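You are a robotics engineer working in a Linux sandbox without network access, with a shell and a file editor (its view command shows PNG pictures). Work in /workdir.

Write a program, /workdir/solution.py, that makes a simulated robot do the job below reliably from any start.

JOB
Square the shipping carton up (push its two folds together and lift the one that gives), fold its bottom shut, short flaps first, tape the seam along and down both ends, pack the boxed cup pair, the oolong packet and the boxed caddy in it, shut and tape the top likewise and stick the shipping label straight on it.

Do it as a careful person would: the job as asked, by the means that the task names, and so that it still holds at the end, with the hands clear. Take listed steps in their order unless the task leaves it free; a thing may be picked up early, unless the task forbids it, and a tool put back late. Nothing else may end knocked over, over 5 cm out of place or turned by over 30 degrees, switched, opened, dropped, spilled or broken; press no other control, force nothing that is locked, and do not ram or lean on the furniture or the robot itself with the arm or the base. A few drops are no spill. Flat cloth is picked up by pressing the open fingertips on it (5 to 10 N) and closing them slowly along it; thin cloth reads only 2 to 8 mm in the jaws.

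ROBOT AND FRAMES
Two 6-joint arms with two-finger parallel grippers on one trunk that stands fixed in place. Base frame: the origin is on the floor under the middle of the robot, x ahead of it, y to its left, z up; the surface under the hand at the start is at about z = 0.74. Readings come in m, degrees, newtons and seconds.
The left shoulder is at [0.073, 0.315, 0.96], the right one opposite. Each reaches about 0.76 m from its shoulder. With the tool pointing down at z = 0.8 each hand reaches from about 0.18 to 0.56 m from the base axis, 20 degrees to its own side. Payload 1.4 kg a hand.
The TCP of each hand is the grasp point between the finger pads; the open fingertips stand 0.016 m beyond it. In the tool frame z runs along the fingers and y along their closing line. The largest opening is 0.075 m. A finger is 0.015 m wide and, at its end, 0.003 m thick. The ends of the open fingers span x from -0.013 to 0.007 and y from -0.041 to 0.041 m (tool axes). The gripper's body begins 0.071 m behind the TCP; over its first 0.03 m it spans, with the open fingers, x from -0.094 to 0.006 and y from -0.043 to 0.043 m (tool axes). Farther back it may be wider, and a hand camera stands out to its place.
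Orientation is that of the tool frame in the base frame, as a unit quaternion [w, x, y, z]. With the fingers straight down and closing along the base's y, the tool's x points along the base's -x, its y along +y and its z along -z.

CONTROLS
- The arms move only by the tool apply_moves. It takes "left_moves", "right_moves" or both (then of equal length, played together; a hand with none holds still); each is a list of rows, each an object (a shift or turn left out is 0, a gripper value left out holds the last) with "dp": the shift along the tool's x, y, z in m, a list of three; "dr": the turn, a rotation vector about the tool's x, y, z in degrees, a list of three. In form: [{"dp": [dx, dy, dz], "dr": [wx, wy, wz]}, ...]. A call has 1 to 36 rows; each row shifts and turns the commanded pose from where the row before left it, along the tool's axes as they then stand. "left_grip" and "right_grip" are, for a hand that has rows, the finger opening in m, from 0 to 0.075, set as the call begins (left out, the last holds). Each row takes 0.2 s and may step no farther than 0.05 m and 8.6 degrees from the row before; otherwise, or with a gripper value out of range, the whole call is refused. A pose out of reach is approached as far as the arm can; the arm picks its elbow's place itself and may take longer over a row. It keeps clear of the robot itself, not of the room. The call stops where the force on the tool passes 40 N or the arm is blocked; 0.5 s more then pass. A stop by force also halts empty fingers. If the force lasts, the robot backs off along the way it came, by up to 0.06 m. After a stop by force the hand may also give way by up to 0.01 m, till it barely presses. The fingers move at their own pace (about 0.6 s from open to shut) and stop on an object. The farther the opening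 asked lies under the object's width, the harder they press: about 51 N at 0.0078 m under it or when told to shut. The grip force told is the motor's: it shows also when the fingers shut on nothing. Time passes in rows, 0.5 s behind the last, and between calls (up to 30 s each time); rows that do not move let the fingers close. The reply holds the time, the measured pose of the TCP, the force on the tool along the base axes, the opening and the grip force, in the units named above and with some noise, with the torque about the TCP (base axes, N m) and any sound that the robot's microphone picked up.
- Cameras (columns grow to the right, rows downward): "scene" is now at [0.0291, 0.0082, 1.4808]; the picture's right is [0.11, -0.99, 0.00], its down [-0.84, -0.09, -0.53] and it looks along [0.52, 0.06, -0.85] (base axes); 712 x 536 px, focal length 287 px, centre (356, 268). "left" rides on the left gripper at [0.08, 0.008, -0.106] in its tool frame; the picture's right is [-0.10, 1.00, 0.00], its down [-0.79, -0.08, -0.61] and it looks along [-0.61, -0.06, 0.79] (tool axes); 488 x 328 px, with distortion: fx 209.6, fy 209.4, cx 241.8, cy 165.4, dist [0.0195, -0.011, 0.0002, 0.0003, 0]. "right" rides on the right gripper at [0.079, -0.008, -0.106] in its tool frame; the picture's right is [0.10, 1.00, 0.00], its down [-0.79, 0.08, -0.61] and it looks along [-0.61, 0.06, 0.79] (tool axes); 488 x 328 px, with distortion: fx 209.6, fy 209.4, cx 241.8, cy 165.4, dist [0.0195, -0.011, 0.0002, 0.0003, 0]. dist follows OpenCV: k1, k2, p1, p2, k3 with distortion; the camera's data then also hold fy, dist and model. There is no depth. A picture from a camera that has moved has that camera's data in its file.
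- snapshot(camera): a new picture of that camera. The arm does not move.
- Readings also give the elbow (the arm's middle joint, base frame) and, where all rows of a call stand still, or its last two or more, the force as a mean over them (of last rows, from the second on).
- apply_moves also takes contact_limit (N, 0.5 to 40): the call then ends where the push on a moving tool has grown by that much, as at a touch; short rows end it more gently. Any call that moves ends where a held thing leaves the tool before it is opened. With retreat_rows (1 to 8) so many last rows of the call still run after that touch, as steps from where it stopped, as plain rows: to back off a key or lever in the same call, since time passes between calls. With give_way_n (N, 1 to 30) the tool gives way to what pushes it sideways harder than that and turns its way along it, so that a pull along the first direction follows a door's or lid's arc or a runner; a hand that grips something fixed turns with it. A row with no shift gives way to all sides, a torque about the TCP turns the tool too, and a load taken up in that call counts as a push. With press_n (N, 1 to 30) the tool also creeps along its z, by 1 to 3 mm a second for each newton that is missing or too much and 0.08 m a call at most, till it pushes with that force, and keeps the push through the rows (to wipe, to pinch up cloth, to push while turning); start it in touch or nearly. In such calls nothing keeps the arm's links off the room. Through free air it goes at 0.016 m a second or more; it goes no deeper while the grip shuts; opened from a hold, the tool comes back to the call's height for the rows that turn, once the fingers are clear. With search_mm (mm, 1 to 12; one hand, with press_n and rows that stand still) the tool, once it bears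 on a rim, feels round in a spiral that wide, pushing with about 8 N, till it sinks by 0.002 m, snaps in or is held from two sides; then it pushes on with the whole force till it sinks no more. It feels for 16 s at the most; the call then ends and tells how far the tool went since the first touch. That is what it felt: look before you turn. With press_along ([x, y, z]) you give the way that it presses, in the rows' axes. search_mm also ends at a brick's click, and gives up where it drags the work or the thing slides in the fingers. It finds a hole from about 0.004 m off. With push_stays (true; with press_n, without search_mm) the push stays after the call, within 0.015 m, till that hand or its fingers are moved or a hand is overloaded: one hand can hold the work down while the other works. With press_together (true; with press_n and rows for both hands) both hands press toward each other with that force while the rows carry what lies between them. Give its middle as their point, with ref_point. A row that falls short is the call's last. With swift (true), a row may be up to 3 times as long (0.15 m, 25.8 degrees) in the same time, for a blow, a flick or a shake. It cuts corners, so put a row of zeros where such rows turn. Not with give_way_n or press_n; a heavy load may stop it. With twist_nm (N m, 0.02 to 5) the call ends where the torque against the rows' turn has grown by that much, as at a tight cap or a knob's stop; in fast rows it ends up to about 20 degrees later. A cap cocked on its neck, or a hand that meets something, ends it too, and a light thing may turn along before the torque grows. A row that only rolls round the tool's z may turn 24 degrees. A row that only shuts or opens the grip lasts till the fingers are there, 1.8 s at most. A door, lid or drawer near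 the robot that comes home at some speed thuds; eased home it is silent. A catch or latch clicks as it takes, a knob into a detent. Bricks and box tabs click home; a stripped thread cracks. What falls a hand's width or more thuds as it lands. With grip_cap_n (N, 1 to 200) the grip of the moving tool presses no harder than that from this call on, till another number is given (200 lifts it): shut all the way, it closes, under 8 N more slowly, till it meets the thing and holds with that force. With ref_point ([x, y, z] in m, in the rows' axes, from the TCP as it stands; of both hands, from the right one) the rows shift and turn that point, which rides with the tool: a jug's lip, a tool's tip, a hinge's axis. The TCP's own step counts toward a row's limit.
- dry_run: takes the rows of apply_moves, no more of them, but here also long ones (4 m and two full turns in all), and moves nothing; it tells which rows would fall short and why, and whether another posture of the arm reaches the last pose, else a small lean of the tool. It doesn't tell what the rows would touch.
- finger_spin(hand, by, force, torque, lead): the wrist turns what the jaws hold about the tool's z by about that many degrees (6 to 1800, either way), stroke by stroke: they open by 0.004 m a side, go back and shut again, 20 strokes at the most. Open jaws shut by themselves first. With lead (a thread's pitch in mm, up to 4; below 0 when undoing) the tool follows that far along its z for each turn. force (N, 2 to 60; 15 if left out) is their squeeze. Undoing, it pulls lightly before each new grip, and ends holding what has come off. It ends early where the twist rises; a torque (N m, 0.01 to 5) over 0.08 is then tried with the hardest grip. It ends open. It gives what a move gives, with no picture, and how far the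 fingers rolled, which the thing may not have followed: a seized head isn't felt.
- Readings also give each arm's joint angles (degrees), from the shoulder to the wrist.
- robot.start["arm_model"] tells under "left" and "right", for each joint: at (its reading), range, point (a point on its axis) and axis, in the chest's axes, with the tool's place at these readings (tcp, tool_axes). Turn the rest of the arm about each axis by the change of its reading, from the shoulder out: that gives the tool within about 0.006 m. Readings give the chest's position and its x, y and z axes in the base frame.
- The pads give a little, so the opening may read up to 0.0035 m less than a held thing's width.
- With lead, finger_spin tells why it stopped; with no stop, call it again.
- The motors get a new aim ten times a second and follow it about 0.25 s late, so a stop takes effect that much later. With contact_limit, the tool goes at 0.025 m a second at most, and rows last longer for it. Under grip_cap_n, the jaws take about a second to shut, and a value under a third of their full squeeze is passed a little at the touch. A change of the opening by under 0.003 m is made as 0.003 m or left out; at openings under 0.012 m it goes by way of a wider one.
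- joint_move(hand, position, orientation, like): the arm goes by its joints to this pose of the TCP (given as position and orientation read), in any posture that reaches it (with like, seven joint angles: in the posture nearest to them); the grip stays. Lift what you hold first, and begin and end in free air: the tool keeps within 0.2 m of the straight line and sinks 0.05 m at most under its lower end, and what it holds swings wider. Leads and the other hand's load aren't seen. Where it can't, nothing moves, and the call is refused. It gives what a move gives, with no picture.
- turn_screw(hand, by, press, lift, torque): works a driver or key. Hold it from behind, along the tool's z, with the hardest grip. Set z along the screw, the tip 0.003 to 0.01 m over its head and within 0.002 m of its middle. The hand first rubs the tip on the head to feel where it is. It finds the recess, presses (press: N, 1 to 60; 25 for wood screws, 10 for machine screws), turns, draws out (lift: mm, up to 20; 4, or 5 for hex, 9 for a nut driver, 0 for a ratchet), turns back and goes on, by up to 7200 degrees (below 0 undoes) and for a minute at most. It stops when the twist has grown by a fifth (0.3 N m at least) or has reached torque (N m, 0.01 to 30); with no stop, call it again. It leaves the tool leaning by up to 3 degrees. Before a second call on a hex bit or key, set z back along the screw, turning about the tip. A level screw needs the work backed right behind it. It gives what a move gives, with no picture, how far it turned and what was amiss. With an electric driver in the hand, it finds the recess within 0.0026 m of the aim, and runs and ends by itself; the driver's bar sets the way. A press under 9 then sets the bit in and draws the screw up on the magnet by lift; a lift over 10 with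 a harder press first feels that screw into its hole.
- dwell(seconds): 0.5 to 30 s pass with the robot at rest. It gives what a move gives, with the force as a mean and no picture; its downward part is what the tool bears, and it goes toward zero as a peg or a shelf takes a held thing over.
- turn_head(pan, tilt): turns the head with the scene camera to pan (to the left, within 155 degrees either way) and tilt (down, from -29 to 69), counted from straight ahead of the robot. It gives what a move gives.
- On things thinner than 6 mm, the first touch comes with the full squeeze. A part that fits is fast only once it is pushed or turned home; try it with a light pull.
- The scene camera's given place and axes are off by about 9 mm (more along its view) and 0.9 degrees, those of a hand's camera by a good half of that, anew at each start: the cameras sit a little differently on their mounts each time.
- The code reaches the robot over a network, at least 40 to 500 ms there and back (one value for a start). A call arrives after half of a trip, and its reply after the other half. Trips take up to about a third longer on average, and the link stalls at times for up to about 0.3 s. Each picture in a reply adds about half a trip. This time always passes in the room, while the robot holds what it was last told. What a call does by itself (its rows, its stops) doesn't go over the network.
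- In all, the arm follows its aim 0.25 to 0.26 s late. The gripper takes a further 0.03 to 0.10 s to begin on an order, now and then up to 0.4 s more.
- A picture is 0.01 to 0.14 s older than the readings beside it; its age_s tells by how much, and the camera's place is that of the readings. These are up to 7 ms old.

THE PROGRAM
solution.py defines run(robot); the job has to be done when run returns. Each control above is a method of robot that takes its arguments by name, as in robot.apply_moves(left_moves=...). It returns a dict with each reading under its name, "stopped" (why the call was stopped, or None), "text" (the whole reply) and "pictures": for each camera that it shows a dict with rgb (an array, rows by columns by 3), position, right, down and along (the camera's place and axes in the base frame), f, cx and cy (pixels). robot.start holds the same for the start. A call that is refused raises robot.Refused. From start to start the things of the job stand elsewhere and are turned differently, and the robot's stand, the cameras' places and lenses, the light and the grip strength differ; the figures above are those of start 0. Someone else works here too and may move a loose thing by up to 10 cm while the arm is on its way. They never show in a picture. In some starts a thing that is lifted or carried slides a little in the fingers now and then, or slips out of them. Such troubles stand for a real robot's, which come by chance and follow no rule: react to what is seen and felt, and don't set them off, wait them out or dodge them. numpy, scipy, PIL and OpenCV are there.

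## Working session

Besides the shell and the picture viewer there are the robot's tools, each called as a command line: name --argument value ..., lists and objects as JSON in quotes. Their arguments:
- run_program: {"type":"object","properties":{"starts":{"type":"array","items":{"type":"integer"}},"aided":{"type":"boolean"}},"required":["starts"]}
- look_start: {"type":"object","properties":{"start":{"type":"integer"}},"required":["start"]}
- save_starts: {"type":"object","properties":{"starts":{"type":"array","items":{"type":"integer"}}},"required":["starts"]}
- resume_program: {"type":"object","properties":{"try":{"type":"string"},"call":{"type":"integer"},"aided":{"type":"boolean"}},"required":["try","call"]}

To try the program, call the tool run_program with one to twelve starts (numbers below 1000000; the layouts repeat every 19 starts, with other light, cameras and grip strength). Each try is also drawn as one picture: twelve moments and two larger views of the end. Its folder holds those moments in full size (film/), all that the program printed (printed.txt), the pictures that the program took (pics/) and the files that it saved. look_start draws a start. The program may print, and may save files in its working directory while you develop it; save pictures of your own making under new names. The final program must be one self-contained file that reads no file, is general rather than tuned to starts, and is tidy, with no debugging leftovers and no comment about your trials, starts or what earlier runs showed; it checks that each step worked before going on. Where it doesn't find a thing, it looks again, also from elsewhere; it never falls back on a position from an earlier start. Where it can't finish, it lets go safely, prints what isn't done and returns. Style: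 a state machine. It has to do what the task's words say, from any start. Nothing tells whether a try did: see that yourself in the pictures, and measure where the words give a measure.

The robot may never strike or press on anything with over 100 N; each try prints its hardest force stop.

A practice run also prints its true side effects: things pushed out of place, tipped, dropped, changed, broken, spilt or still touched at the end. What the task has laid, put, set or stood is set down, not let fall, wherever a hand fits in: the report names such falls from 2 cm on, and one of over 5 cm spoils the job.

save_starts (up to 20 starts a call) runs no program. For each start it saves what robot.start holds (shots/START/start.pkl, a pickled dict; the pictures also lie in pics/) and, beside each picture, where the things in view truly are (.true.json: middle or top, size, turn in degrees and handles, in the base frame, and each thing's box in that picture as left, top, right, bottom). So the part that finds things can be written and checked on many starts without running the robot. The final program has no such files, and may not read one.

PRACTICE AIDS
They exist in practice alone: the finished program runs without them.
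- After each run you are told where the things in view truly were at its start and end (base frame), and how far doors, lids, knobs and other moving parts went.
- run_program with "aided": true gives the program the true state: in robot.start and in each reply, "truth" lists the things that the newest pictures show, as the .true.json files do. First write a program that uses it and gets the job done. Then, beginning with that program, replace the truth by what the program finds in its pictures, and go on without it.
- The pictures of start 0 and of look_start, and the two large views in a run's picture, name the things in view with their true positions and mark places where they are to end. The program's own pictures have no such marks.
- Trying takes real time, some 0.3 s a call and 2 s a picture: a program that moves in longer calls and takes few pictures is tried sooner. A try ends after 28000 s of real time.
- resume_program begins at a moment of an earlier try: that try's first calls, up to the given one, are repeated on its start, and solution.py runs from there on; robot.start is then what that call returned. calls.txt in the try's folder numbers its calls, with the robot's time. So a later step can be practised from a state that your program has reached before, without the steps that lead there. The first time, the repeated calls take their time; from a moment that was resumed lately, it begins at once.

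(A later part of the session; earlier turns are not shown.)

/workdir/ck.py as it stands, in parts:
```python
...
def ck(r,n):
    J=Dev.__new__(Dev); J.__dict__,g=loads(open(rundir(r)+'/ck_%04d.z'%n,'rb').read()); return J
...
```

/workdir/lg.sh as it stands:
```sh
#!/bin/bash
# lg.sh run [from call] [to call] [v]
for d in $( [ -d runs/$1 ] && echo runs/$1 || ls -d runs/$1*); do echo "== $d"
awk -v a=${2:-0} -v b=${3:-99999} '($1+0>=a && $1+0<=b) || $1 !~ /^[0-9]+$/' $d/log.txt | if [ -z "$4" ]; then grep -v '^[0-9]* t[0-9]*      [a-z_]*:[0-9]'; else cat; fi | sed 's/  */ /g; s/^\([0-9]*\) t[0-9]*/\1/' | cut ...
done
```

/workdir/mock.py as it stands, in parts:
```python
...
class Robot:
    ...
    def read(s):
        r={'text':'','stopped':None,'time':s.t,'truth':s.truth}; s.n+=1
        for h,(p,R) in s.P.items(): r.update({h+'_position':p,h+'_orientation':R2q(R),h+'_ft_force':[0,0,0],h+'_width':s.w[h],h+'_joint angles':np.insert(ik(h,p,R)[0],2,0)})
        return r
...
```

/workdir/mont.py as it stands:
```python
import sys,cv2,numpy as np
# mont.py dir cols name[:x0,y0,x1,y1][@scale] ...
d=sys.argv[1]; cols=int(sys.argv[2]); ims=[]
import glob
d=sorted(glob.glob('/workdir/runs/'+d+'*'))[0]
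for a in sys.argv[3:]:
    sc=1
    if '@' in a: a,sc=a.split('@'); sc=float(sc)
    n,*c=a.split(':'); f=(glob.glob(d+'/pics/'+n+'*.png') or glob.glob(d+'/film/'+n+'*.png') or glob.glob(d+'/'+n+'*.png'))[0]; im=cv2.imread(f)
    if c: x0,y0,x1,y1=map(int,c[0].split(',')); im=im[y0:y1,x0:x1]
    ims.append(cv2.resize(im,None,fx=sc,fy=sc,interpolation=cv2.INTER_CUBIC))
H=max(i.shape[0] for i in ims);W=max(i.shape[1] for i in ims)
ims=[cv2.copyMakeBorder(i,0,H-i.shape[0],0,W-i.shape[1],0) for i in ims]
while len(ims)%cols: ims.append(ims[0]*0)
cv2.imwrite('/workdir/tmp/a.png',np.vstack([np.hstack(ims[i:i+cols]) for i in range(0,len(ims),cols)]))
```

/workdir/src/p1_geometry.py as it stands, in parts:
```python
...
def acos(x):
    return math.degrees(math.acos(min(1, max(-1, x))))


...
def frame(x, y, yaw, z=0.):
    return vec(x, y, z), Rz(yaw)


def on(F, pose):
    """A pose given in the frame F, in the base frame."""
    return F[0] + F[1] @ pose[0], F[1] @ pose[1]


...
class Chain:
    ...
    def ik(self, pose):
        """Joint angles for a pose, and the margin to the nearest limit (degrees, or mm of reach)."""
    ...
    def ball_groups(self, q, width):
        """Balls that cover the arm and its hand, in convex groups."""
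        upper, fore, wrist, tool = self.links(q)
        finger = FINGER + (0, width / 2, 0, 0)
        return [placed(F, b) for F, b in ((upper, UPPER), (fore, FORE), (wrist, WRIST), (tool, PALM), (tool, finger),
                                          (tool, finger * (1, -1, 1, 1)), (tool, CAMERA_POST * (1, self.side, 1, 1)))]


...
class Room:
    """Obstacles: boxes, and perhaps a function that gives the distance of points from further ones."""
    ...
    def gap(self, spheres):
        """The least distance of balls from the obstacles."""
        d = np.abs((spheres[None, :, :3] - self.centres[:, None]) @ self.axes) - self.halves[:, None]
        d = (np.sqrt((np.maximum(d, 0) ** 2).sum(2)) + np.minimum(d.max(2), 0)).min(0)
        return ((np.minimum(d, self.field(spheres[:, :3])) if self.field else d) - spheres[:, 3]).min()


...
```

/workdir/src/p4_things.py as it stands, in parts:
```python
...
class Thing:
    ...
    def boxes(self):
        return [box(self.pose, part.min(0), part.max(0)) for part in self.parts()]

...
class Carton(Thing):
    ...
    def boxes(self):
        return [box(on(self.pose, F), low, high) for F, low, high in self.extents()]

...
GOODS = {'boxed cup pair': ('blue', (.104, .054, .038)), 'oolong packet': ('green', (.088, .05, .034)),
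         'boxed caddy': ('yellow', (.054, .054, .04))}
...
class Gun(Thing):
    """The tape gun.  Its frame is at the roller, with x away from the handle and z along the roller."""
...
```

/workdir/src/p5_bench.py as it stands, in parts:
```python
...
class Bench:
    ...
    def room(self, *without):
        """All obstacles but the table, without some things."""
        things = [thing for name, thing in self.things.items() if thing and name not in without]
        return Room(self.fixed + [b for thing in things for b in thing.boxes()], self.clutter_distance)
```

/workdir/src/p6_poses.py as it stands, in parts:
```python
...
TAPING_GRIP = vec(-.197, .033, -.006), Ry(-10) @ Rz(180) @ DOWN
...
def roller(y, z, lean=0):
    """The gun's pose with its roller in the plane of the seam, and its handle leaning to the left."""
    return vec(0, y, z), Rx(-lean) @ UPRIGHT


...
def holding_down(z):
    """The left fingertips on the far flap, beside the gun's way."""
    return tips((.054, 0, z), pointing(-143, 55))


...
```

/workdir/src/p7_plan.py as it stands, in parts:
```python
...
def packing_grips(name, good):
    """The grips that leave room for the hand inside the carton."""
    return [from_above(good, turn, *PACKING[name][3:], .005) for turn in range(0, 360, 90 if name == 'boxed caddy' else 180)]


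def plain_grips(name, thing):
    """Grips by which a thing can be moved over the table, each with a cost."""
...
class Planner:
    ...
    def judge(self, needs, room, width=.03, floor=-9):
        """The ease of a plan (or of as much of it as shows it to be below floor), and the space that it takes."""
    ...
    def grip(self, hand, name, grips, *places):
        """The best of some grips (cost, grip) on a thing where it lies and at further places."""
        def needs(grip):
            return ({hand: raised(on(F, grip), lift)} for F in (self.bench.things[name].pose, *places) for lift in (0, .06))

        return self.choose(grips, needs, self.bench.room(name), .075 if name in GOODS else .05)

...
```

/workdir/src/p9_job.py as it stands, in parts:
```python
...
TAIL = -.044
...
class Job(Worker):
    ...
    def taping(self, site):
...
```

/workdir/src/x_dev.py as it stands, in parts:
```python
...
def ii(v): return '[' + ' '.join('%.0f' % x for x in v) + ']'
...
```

```bash
cd /workdir && ./lg.sh 067_start4 700 745 v | grep -v '^[0-9]* [a-z_]*:[0-9]*/*[a-z_]* *$' | cut -c1-200; ./lg.sh 067_start1 462 510 | grep -v '^[0-9]* [a-z_]*:[0-9]*/*[a-z_]* *$' | cut -c1-200
```

```text
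== runs/067_start4
701 hold take:1651/tape_seam m0.68 n102 w22 [-0 0 -2] [-0 -1 0] tape gun at [440 -384 804] -51 | err [-1 1 -0] [-0 0 -3] yaw -0 tilt 0
703 tape_seam:2085/tape_top r[626 -222 993] e[-1 1 -0] [-1 0 -0] F[-1 -0 -3] w22
704 approach:1606/tape_seam l[445 -64 912] e[-1 -0 -9] [1 1 1] F[-3 2 -1] w70
706 see approach:1608/tape_seam m0.91 n223 moved [2 1 0] carton at [497 -109 790] 47 [90 89 85 89 87 81 77 48 50] | err [-1 2 0] yaw -0.4 true [90 ? 90 90 ? 87 87 50 49] tilt 90
709 tape_seam:2088/tape_top l[447 -62 874] e[-1 1 -4] [0 0 0] F[0 -0 4] w70
710 tape_seam:2088/tape_top l[447 -62 854] e[-1 1 -10] [0 0 0] F[1 -0 10] w52
711 tape_seam:2088/tape_top l[446 -59 847] e[-2 4 -5] [1 0 1] F[-1 3 20] w40
713 see tape_seam:2090/tape_top m0.86 n119 moved [-2 -2 0] carton at [495 -110 790] 47 [90 89 85 89 87 90 90 89 88] | err [-3 0 0] yaw 0.1 true [90 ? ? 90 ? 90 90 90 90] tilt 90
716 hold tape_seam:2091/tape_top m0.91 n169 w22 [-1 -1 2] [-0 0 0] tape gun at [601 -214 791] -133 | err [-2 -3 2] [-3 -2 3] yaw 8 tilt 90
717 tape_seam:2093/tape_top l[446 -59 847] e[-2 4 -5] [1 0 1] F[-2 1 20] w35
718 tape_seam:2094/tape_top l[446 -59 847] e[-2 4 -5] [1 0 1] F[-1 2 20] w35
719 tape_seam:2095/tape_top l[446 -59 847] e[-2 4 -5] [1 0 1] F[-2 1 21] w35 r[612 -210 980] e[3 -4 -9] [-0 0 -0] F[5 -1 -4] w22
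720 >> tape_seam:2095/tape_top heard: rip
720 tape_seam:2095/tape_top l[446 -59 847] e[-2 4 -5] [1 0 1] F[-2 2 20] w35 r[611 -208 981] e[1 -3 -14] [-0 1 -0] F[4 -4 -7] w22
721 >> tape_seam:2095/tape_top heard: snap, rip
721 tape_seam:2095/tape_top l[446 -59 847] e[-2 4 -5] [1 0 1] F[-2 1 20] w35 r[613 -205 1011] e[1 -2 -14] [-0 1 0] F[4 -4 -6] w22
722 tape_seam:2095/tape_top l[446 -59 847] e[-2 4 -5] [1 0 1] F[-1 2 21] w35 r[614 -205 1033] e[3 -1 -15] [-0 1 0] F[2 -2 -7] w22
723 tape_seam:2095/tape_top l[447 -59 847] e[-1 3 -5] [1 0 1] F[-2 1 20] w35 r[610 -199 1048] e[3 3 -13] [1 2 0] F[0 -0 -6] w22
724 tape_seam:2095/tape_top l[447 -59 847] e[-1 3 -5] [1 0 1] F[-1 2 20] w34 r[595 -190 1057] e[4 -1 -10] [0 2 -0] F[4 -0 -3] w22
725 >> tape_seam:2095/tape_top heard: rip
725 tape_seam:2095/tape_top l[447 -59 847] e[-2 4 -5] [1 0 1] F[-0 2 19] w34 r[595 -190 1048] e[4 -2 -3] [1 1 -1] F[0 -1 6] w22
726 >> tape_seam:2095/tape_top heard: rip
726 tape_seam:2095/tape_top l[447 -59 847] e[-2 4 -5] [1 0 1] F[-1 3 20] w34 r[563 -164 1050] e[7 -5 -1] [-1 -2 -1] F[4 -1 4] w22
727 >> tape_seam:2095/tape_top heard: rip
727 tape_seam:2095/tape_top l[447 -59 847] e[-2 4 -5] [1 0 1] F[-1 2 20] w34 r[523 -125 1051] e[7 -3 -2] [-1 -1 -1] F[3 -2 5] w22
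728 tape_seam:2096/tape_top l[432 -44 870] e[-2 4 -7] [1 0 1] F[2 -2 -1] w34 r[523 -125 1052] e[7 -3 -1] [-1 -1 -1] F[3 -1 4] w22
729 tape_seam:2097/tape_top l[536 -48 864] e[2 8 -8] [2 0 1] F[-6 3 -1] w0 r[522 -124 1051] e[6 -2 -2] [-1 -1 -1] F[3 -0 4] w22
730 tape_seam:2099/tape_top r[522 -125 1052] e[7 -2 -1] [-1 -1 -1] F[2 -0 4] w22
731 tape_seam:2100/tape_top l[535 -58 854] e[1 -2 6] [-0 -1 -1] F[1 0 0] w0 r[522 -125 1051] e[6 -2 -2] [-1 -1 -1] F[2 -1 4] w22
732 tape_seam:2101/tape_top l[533 -61 847] e[-0 -5 -1] [-2 -1 -1] F[-1 -0 13] w0 r[522 -124 1051] e[6 -1 -2] [-1 -1 -1] F[3 0 4] w22
733 >> tape_seam:2102/tape_top heard: rip
733 tape_seam:2102/tape_top l[533 -61 846] e[-0 -5 -1] [-2 -1 -1] F[-2 2 14] w0 r[459 -67 1049] e[5 -0 -2] [0 -0 -0] F[4 1 2] w22
734 >> tape_seam:2102/tape_top heard: rip, rip
734 tape_seam:2102/tape_top l[533 -61 847] e[0 -5 -1] [-2 -1 -1] F[-1 1 14] w0 r[410 -20 1039] e[5 2 -2] [0 -0 -0] F[3 1 2] w22
735 >> tape_seam:2102/tape_top heard: rip
735 tape_seam:2102/tape_top l[533 -61 847] e[0 -5 -1] [-2 -1 -1] F[-1 0 14] w0 r[364 24 1019] e[7 2 -4] [-0 -0 -1] F[1 -0 5] w22
736 >> tape_seam:2102/tape_top the left forearm leant on something, up to 8 N
736 >> tape_seam:2102/tape_top heard: rip
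736 tape_seam:2102/tape_top l[533 -61 847] e[0 -5 -1] [-2 -1 -1] F[-1 1 14] w0 r[352 28 1018] e[26 -23 7] [5 -0 -9] F[3 -9 -0] w22
737 >> tape_seam:2102/tape_top right hand out of reach, approached as far as the arm can: row 3 (row 3: the arm would meet the other arm; short by 0.005 m and 1.0 degrees)
737 >> tape_seam:2102/tape_top the left forearm leant on something, up to 9 N
737 tape_seam:2102/tape_top r[351 29 1018] e[0 0 0] [0 0 0] F[3 -13 0] w22
737 SETBACK tape_top the tape gun was stopped
738 >> back_off:1831 left hand out of reach, approached as far as the arm can: row 1 (row 1: the arm would meet the other arm; short by 0.013 m and 3.0 degrees)
738 >> back_off:1831 the left forearm leant on something, up to 9 N
739 >> back_off:1832 left hand out of reach, approached as far as the arm can: row 5 (row 5: the arm would meet the other arm; short by 0.005 m and 0.0 degrees)
739 >> back_off:1832 the left forearm leant on something, up to 11 N
739 back_off:1832 l[520 -40 851] e[0 0 0] [0 0 0] F[-2 2 6] w0
740 >> back_off:1831 right hand out of reach, approached as far as the arm can: row 1 (row 1: the arm would meet the other arm; short by 0.033 m and 6.0 degrees)
740 >> back_off:1831 the left forearm leant on something, up to 9 N
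741 >> back_off:1832 right hand out of reach, approached as far as the arm can: row 1 (row 1: the arm would meet the other arm; short by 0.027 m and 4.0 degrees)
741 >> back_off:1832 the left forearm leant on something, up to 9 N
741 back_off:1832 r[353 23 1002] e[0 0 0] [0 0 0] F[5 -10 -3] w22
742 >> put:1656/back_off right hand out of reach, approached as far as the arm can: row 1 (row 1: the arm would meet the other arm; short by 0.033 m and 3.0 degrees)
742 >> put:1656/back_off the left forearm leant on something, up to 9 N
742 put:1656/back_off r[353 22 1003] e[0 0 0] [0 0 0] F[5 -9 -1] w22
743 >> back_off:1838 right hand out of reach, approached as far as the arm can: row 1 (row 1: the arm would meet the other arm; short by 0.023 m and 2.0 degrees)
743 >> back_off:1838 the left forearm leant on something, up to 9 N
743 back_off:1838 l[520 -31 852] e[0 0 0] [0 0 0] F[-2 1 4] w0 r[351 25 1003] e[0 0 0] [0 0 0] F[4 -6 -3] w22
743 SETBACK tape_top there is no free way for the arm
744 >> back_off:1831 the left forearm leant on something, up to 7 N
745 >> back_off:1831 the left forearm leant on something, up to 6 N
== runs/067_start1
463 see look_round:1601/prepare m0.99 n165 moved [-1 -2 0] carton at [393 89 790] -13 [90 83 85 93 89 1 2 4 -1] | err [138 -34 0] yaw -0.1 true [? 0 ? ? 7 ? ? ? ?] tilt 90
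463 READY packing [393 89 0] -13 ease 1.0
466 see approach:1608/take m0.97 n94 moved [-1 0 0] oolong packet at [544 201 757] 60 | err [-0 0 0] yaw -1 tilt 0
472 SETBACK pack the oolong packet is not in the hand
477 CHECK pack 3 prepare:1728/pack
479 see look_round:1601/prepare m1.00 n154 moved [-0 -1 0] carton at [393 88 790] -13 [90 83 85 93 89 1 2 3 -1] | err [138 -34 0] yaw -0.1 true [? 0 ? ? 7 ? ? ? ?] tilt 90
479 READY packing [393 88 0] -13 ease 1.0
482 see approach:1608/take m1.00 n76 moved [-7 -14 0] oolong packet at [545 200 757] 60 | err [0 -0 0] yaw -1 tilt 0
487 >> take:1647/move_aside stopped in row 1 (left hand): the force on the tool passed its limit at 40 N (the readings are from after the stop); the commanded pose is now the measured one
490 hold take:1651/move_aside m0.88 n95 w14 [-7 -11 -0] [4 -5 -2] oolong packet at [542 196 757] 60 | err [-0 -1 0] yaw -0 tilt 0
493 hold put:1657/move_aside m0.00 n100 w14 [0 0 0] [0 0 0] oolong packet at [362 351 784] 91 | err [-181 154 27] yaw 31 tilt 0
500 MISS put:1665/move_aside m0.00 n117 moved [0 0 0] oolong packet at [365 350 757] 90 | err [-177 153 0] yaw 30 tilt 0
503 MISS approach:1608/take m0.00 n87 moved [0 0 0] oolong packet at [365 350 757] 90 | err [-177 153 0] yaw 30 tilt 0
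503 SETBACK pack the oolong packet is not where it was
509 CHECK pack 3 prepare:1728/pack
```

```bash
cd /workdir && ./lg.sh 067_start1 464 490 v | grep -v '^[0-9]* [a-z_]*:[0-9]*/*[a-z_]* *$' | grep take | cut -c1-150; cat > tmp/t.py <<'EOF'
exec(open('/workdir/ck.py').read())
J=ck('067_start1',477); g=J.bench.things['oolong packet']
print(J.plan.grip('left','oolong packet',[(0,x) for x in packing_grips('oolong packet',g)])[1])
gr,e=J.plan.grip('left','oolong packet',plain_grips('oolong packet',g)); P=on(g.pose,gr); print(e,P[0],P[1][:,2], acos(-P[1][2,2]))
import glob
f=sorted(glob.glob('runs/067_start4/ck_06*'))[-1]; J=ck('067_start4',int(f[-6:-2]))
deck=J.deck(frame(.495,-.110,47))
for pl in ((.08,.0175,42),(.105,.0175,48),(.12,.014,50),(.128,-.002,52),(.1145,TAIL,54)):
    gun=on(deck,roller(*pl)); L=J.arms['left']; R=J.arms['right']
    bl=np.vstack(L.ball_groups(L.ik(on(deck,holding_down(0)))[0],0)); br=np.vstack(R.ball_groups(R.ik(on(gun,TAPING_GRIP))[0],.022))
    D=np.linalg.norm(bl[:,None,:3]-br[None,:,:3],axis=2)-bl[:,None,3]-br[None,:,3]
    print(pl,'gun-links %.0f'%(1000*Room(Gun(gun).boxes()).gap(bl[:11])),'arms %.0f'%(D.min()*1000),np.unravel_index(D.argmin(),D.shape), 'links only %.0f'%(D[:11].min()*1000), np.unravel_index(D[:11].argmin(),D[:11].shape), ii(L.ik(on(deck,holding_down(0)))[0]))
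EOF
python3 tmp/t.py; python3 mont.py 067_start1 2 $(ls runs/067_start1/pics | grep png | awk -F_ '$1>=500 && $1<=530' | grep left | sed 's/.png//' | head -4)
```

```text
464 approach:1606/take l[552 203 830] e[10 2 -0] [0 -2 1] F[-3 0 -0] w75
466 see approach:1608/take m0.97 n94 moved [-1 0 0] oolong packet at [544 201 757] 60 | err [-0 0 0] yaw -1 tilt 0
469 take:1644/move_aside l[532 193 790] e[-12 -8 14] [-4 3 0] F[2 2 10] w75
472 take:1650/move_aside l[544 203 801] e[-0 2 -5] [2 -0 -0] F[-1 1 2] w0
480 approach:1606/take l[553 223 840] e[1 8 9] [1 -1 2] F[-4 2 1] w75
482 see approach:1608/take m1.00 n76 moved [-7 -14 0] oolong packet at [545 200 757] 60 | err [0 -0 0] yaw -1 tilt 0
483 approach:1610/take l[547 209 841] e[3 9 10] [1 -1 1] F[6 1 5] w75
485 take:1644/move_aside l[547 205 834] e[2 5 58] [-3 -1 1] F[3 6 26] w75
487 >> take:1647/move_aside stopped in row 1 (left hand): the force on the tool passed its limit at 40 N (the readings are from after the stop); the c
488 take:1650/move_aside l[544 194 789] e[-1 -7 -17] [-0 0 -1] F[0 -0 0] w14
490 hold take:1651/move_aside m0.88 n95 w14 [-7 -11 -0] [4 -5 -2] oolong packet at [542 196 757] 60 | err [-0 -1 0] yaw -0 tilt 0
-0.945405254960328
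-0.30290912597085856 [0.552 0.215 0.776] [-0.078 -0.136 -0.988] 8.999999999999984
(0.08, 0.0175, 42) gun-links 41 arms 63 (np.int64(3), np.int64(28)) links only 63 (np.int64(3), np.int64(28)) [26 69 39 46 39 -56]
(0.105, 0.0175, 48) gun-links 7 arms 37 (np.int64(3), np.int64(25)) links only 37 (np.int64(3), np.int64(25)) [26 69 39 46 39 -56]
(0.12, 0.014, 50) gun-links -5 arms 29 (np.int64(3), np.int64(25)) links only 29 (np.int64(3), np.int64(25)) [26 69 39 46 39 -56]
(0.128, -0.002, 52) gun-links -6 arms 31 (np.int64(2), np.int64(28)) links only 31 (np.int64(2), np.int64(28)) [26 69 39 46 39 -56]
(0.1145, -0.044, 54) gun-links 17 arms 49 (np.int64(3), np.int64(39)) links only 49 (np.int64(3), np.int64(39)) [26 69 39 46 39 -56]
```

```bash
cd /workdir && grep 'READY\|slide to\|SETBACK' runs/067_start4/log.txt runs/067_start8/log.txt -h | cut -d' ' -f1,3- | paste -sd';' | fold -w 220; cat > tmp/t.py <<'EOF'
exec(open('/workdir/ck.py').read())
import glob
f=sorted(glob.glob('runs/067_start4/ck_06*'))[-1]; J=ck('067_start4',int(f[-6:-2])); room=J.bench.room('carton',*GOODS)
for yaw in (40,50,60):
  print('yaw',yaw)
  for x in np.arange(.42,.56,.02):
    print('%.2f'%x,' '.join('%4.1f'%max(-.9,J.plan.judge(J.taping(frame(x,y,yaw)),room)[0]) for y in np.arange(-.2,.06,.02)))
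EOF
python3 tmp/t.py
```

```text
124 slide to [510 40 0] 0;140 READY squaring [503 36 0] 0 ease 1.0;173 READY gripping [509 103 0] 4 ease 1.2;193 READY folding [449 52 0] -1 ease 1.3;244 slide to [465 10 0] 60;262 slide to [465 10 0] 60;276 READY taping
 [464 11 0] 61 ease 1.0;354 slide to [495 10 0] 10;371 READY gripping [495 13 0] 10 ease 1.3;412 READY gripping [500 10 0] 10 ease 1.1;454 slide to [450 145 0] -10;468 READY packing [445 144 0] -10 ease 1.0;493 READY pac
king [444 144 0] -10 ease 1.0;519 READY packing [444 144 0] -10 ease 1.0;565 slide to [450 85 0] 0;580 READY folding [446 85 0] -1 ease 1.3;631 slide to [495 -110 0] 50;648 slide to [495 -110 0] 50;662 slide to [495 -110
 0] 50;676 slide to [495 -110 0] 50;690 READY taping [495 -110 0] 47 ease -0.3;737 SETBACK tape_top the tape gun was stopped;743 SETBACK tape_top there is no free way for the arm;767 SETBACK tape_top the tape gun is not 
where it was;145 slide to [360 115 0] 8;161 slide to [360 115 0] 8;197 READY squaring [363 102 0] 6 ease 0.4;231 READY gripping [350 174 0] 5 ease 1.3;251 READY folding [360 51 0] 2 ease 1.3;302 slide to [420 -65 0] 50;3
20 READY taping [421 -65 0] 50 ease 1.0;395 slide to [360 100 0] 0;412 READY gripping [362 99 0] 0 ease 1.3;433 slide to [390 160 0] 10;447 READY gripping [390 158 0] 10 ease 1.3;489 READY packing [377 146 0] -14 ease 1.
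0;514 READY packing [377 146 0] -14 ease 1.0;539 READY packing [377 146 0] -14 ease 1.0;565 slide to [375 130 0] 8;580 READY folding [373 126 0] 8 ease 1.3;631 slide to [405 -50 0] 50;648 READY taping [404 -52 0] 48 ease
 1.2;651 SETBACK tape_top the tape gun is not where it was;683 READY taping [404 -52 0] 48 ease 1.2;760 slide to [405 -20 0] 5;776 READY labelling [405 -20 0] 6 ease 1.3
yaw 40
0.42 -0.9 -0.9 -0.9 -0.9 -0.6 -0.9 -0.9 -0.9 -0.9 -0.9 -0.9 -0.9 -0.9
0.44 -0.9 -0.9 -0.8 -0.9 -0.9 -0.9 -0.9 -0.9 -0.9 -0.9 -0.9 -0.9 -0.9
0.46 -0.9 -0.9 -0.6 -0.9 -0.9 -0.9 -0.9 -0.9 -0.9 -0.9 -0.9 -0.9 -0.9
0.48 -0.9 -0.9 -0.9 -0.9 -0.9 -0.3 -0.9 -0.9 -0.9 -0.9 -0.9 -0.9 -0.9
0.50 -0.9 -0.9 -0.9 -0.9 -0.9 -0.9 -0.9 -0.9 -0.9 -0.9 -0.7 -0.5 -0.5
0.52 -0.9 -0.9 -0.9 -0.9 -0.9 -0.9 -0.9 -0.9 -0.9 -0.9 -0.9 -0.9 -0.9
0.54 -0.9 -0.9 -0.9 -0.9 -0.9 -0.9 -0.9 -0.9 -0.9 -0.9 -0.9 -0.9 -0.9
0.56 -0.9 -0.9 -0.9 -0.9 -0.9 -0.9 -0.9 -0.9 -0.9 -0.9 -0.9 -0.9 -0.9
yaw 50
0.42 -0.9 -0.9 -0.9 -0.9 -0.9 -0.4  0.4  1.0  1.2  0.8 -0.2 -0.9 -0.9
0.44 -0.9 -0.9 -0.9 -0.7 -0.5  0.2  1.0  1.2  1.0  0.3 -0.6 -0.9 -0.9
0.46 -0.7 -0.9 -0.8 -0.3  0.2  0.9  1.2  1.0  0.2 -0.4 -0.9 -0.9 -0.9
0.48 -0.7 -0.6 -0.2  0.3  1.0  1.2  1.0  0.2 -0.7 -0.9 -0.9 -0.9 -0.9
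0.50 -0.9 -0.9  0.3  1.0  1.1  0.8  0.2 -0.7 -0.9 -0.9 -0.9 -0.9 -0.9
0.52 -0.9 -0.9 -0.9 -0.9 -0.2 -0.2 -0.9 -0.9 -0.9 -0.9 -0.9 -0.9 -0.9
0.54 -0.9 -0.9 -0.9 -0.9 -0.9 -0.9 -0.9 -0.8 -0.9 -0.9 -0.9 -0.9 -0.9
0.56 -0.9 -0.9 -0.9 -0.9 -0.9 -0.9 -0.9 -0.9 -0.9 -0.9 -0.9 -0.9 -0.9
yaw 60
0.42 -0.9 -0.9 -0.9 -0.9 -0.9 -0.8 -0.1  0.7  1.1  1.1  1.1  1.1  1.1
0.44 -0.9 -0.9 -0.9 -0.9 -0.8 -0.5  0.4  1.0  1.0  1.0  1.1  1.1  1.1
0.46 -0.9 -0.7 -0.9 -0.8 -0.3  0.1  0.9 -0.1 -0.3 -0.2 -0.1  0.0  0.1
0.48 -0.6 -0.7 -0.7 -0.1  0.2  0.7  0.4 -0.6 -0.9 -0.9 -0.9 -0.9 -0.9
0.50 -0.2  0.0 -0.2  0.5  1.0  0.2 -0.6 -0.8 -0.9 -0.9 -0.9 -0.9 -0.9
0.52 -0.9  0.8  0.8  1.0  0.4  0.1 -0.9 -0.9 -0.9 -0.9 -0.9 -0.9 -0.9
0.54 -0.9 -0.9 -0.4  0.2  0.2 -0.9 -0.9 -0.9 -0.9 -0.9 -0.9 -0.9 -0.9
0.56 -0.9 -0.9 -0.9 -0.9 -0.9 -0.9 -0.9 -0.9 -0.9 -0.9 -0.9 -0.9 -0.9
```

```bash
cd /workdir; ls; wc -l src/*; cat build.sh dev.sh m.sh lg.sh ed.py
```

```text
__pycache__
build.sh
cal1.py
cal2.py
cal3.py
cal4.py
cap.py
ck.py
dev.sh
e.py
e1.py
e10.py
e11.py
e12.py
e13.py
e14.py
e15.py
e16.py
e17.py
e18.py
e19.py
e2.py
e20.py
e21.py
e22.py
e23.py
e24.py
e25.py
e26.py
e27.py
e28.py
e29.py
e3.py
e30.py
e31.py
e32.py
e33.py
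e34.py
e35.py
e36.py
e37.py
e38.py
e4.py
e5.py
e6.py
e7.py
e8.py
e9.py
ed.py
fit.py
fit2.py
grid.py
hc.py
kin.py
last.sh
lay.py
lg.sh
lib0.py
lib1.py
lib2.py
load.py
m.sh
mk.sh
mock.py
mock2.py
mont.py
pics
po.sh
rect.py
replay.py
runs
sf2.py
sf3.py
sf4.py
sf5.py
sf6.py
sf7.py
sfm.py
shots
show.sh
solution.py
src
start0
t.py
tmp
why.py
   251 src/p1_geometry.py
   233 src/p2_arms.py
   273 src/p3_calib.py
   364 src/p4_things.py
   101 src/p5_bench.py
   138 src/p6_poses.py
   156 src/p7_plan.py
   268 src/p8_worker.py
   494 src/p9_job.py
   127 src/x_dev.py
  2405 total
#!/bin/bash
# build.sh [extra files]
cd /workdir; cat src/p[0-9]*.py "$@" > solution.py; python3 -m py_compile solution.py
#!/bin/bash
# dev.sh "settings" [run call]
cd /workdir; ./build.sh src/x_dev.py; echo "$1" >> solution.py
if [ -n "$2" ]; then d=$(ls -d runs/$2* | head -1); f=$(printf "$d/ck_%04d.z" $3); echo "FIRST=$3; SAVED='$(base64 -w0 $f)'" >> solution.py; echo $d $3; fi
python3 -m py_compile solution.py
#!/bin/bash
cd /workdir; echo "$@" | tr ' ' '\n' | xargs -P2 -I{} sh -c 'OMP_NUM_THREADS=1 python3 mock2.py {} > tmp/m{}.txt 2>&1'; for k in "$@"; do cat tmp/m$k.txt | grep -v '^not done\|^the carton is packed' | cut -c1-420; done
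#!/bin/bash
# lg.sh run [from call] [to call] [v]
for d in $( [ -d runs/$1 ] && echo runs/$1 || ls -d runs/$1*); do echo "== $d"
awk -v a=${2:-0} -v b=${3:-99999} '($1+0>=a && $1+0<=b) || $1 !~ /^[0-9]+$/' $d/log.txt | if [ -z "$4" ]; then grep -v '^[0-9]* t[0-9]*      [a-z_]*:[0-9]'; else cat; fi | sed 's/  */ /g; s/^\([0-9]*\) t[0-9]*/\1/' | cut -c1-220
done
def sub(f,a,b,n=1):
    f='/workdir/src/'+[x for x in __import__('os').listdir('/workdir/src') if x.startswith(f)][0]
    s=open(f).read(); assert s.count(a)>=1,(f,a)
    assert n==0 or s.count(a)==1,('not unique',f,a)
    open(f,'w').write(s.replace(a,b))
def between(f,a,b,new):
    """replace from the start of a up to the start of b"""
    f='/workdir/src/'+[x for x in __import__('os').listdir('/workdir/src') if x.startswith(f)][0]
    s=open(f).read(); assert s.count(a)==1,(f,a,s.count(a)); i=s.index(a); j=s.index(b,i+1) if b else len(s)
    open(f,'w').write(s[:i]+new+s[j:])
```

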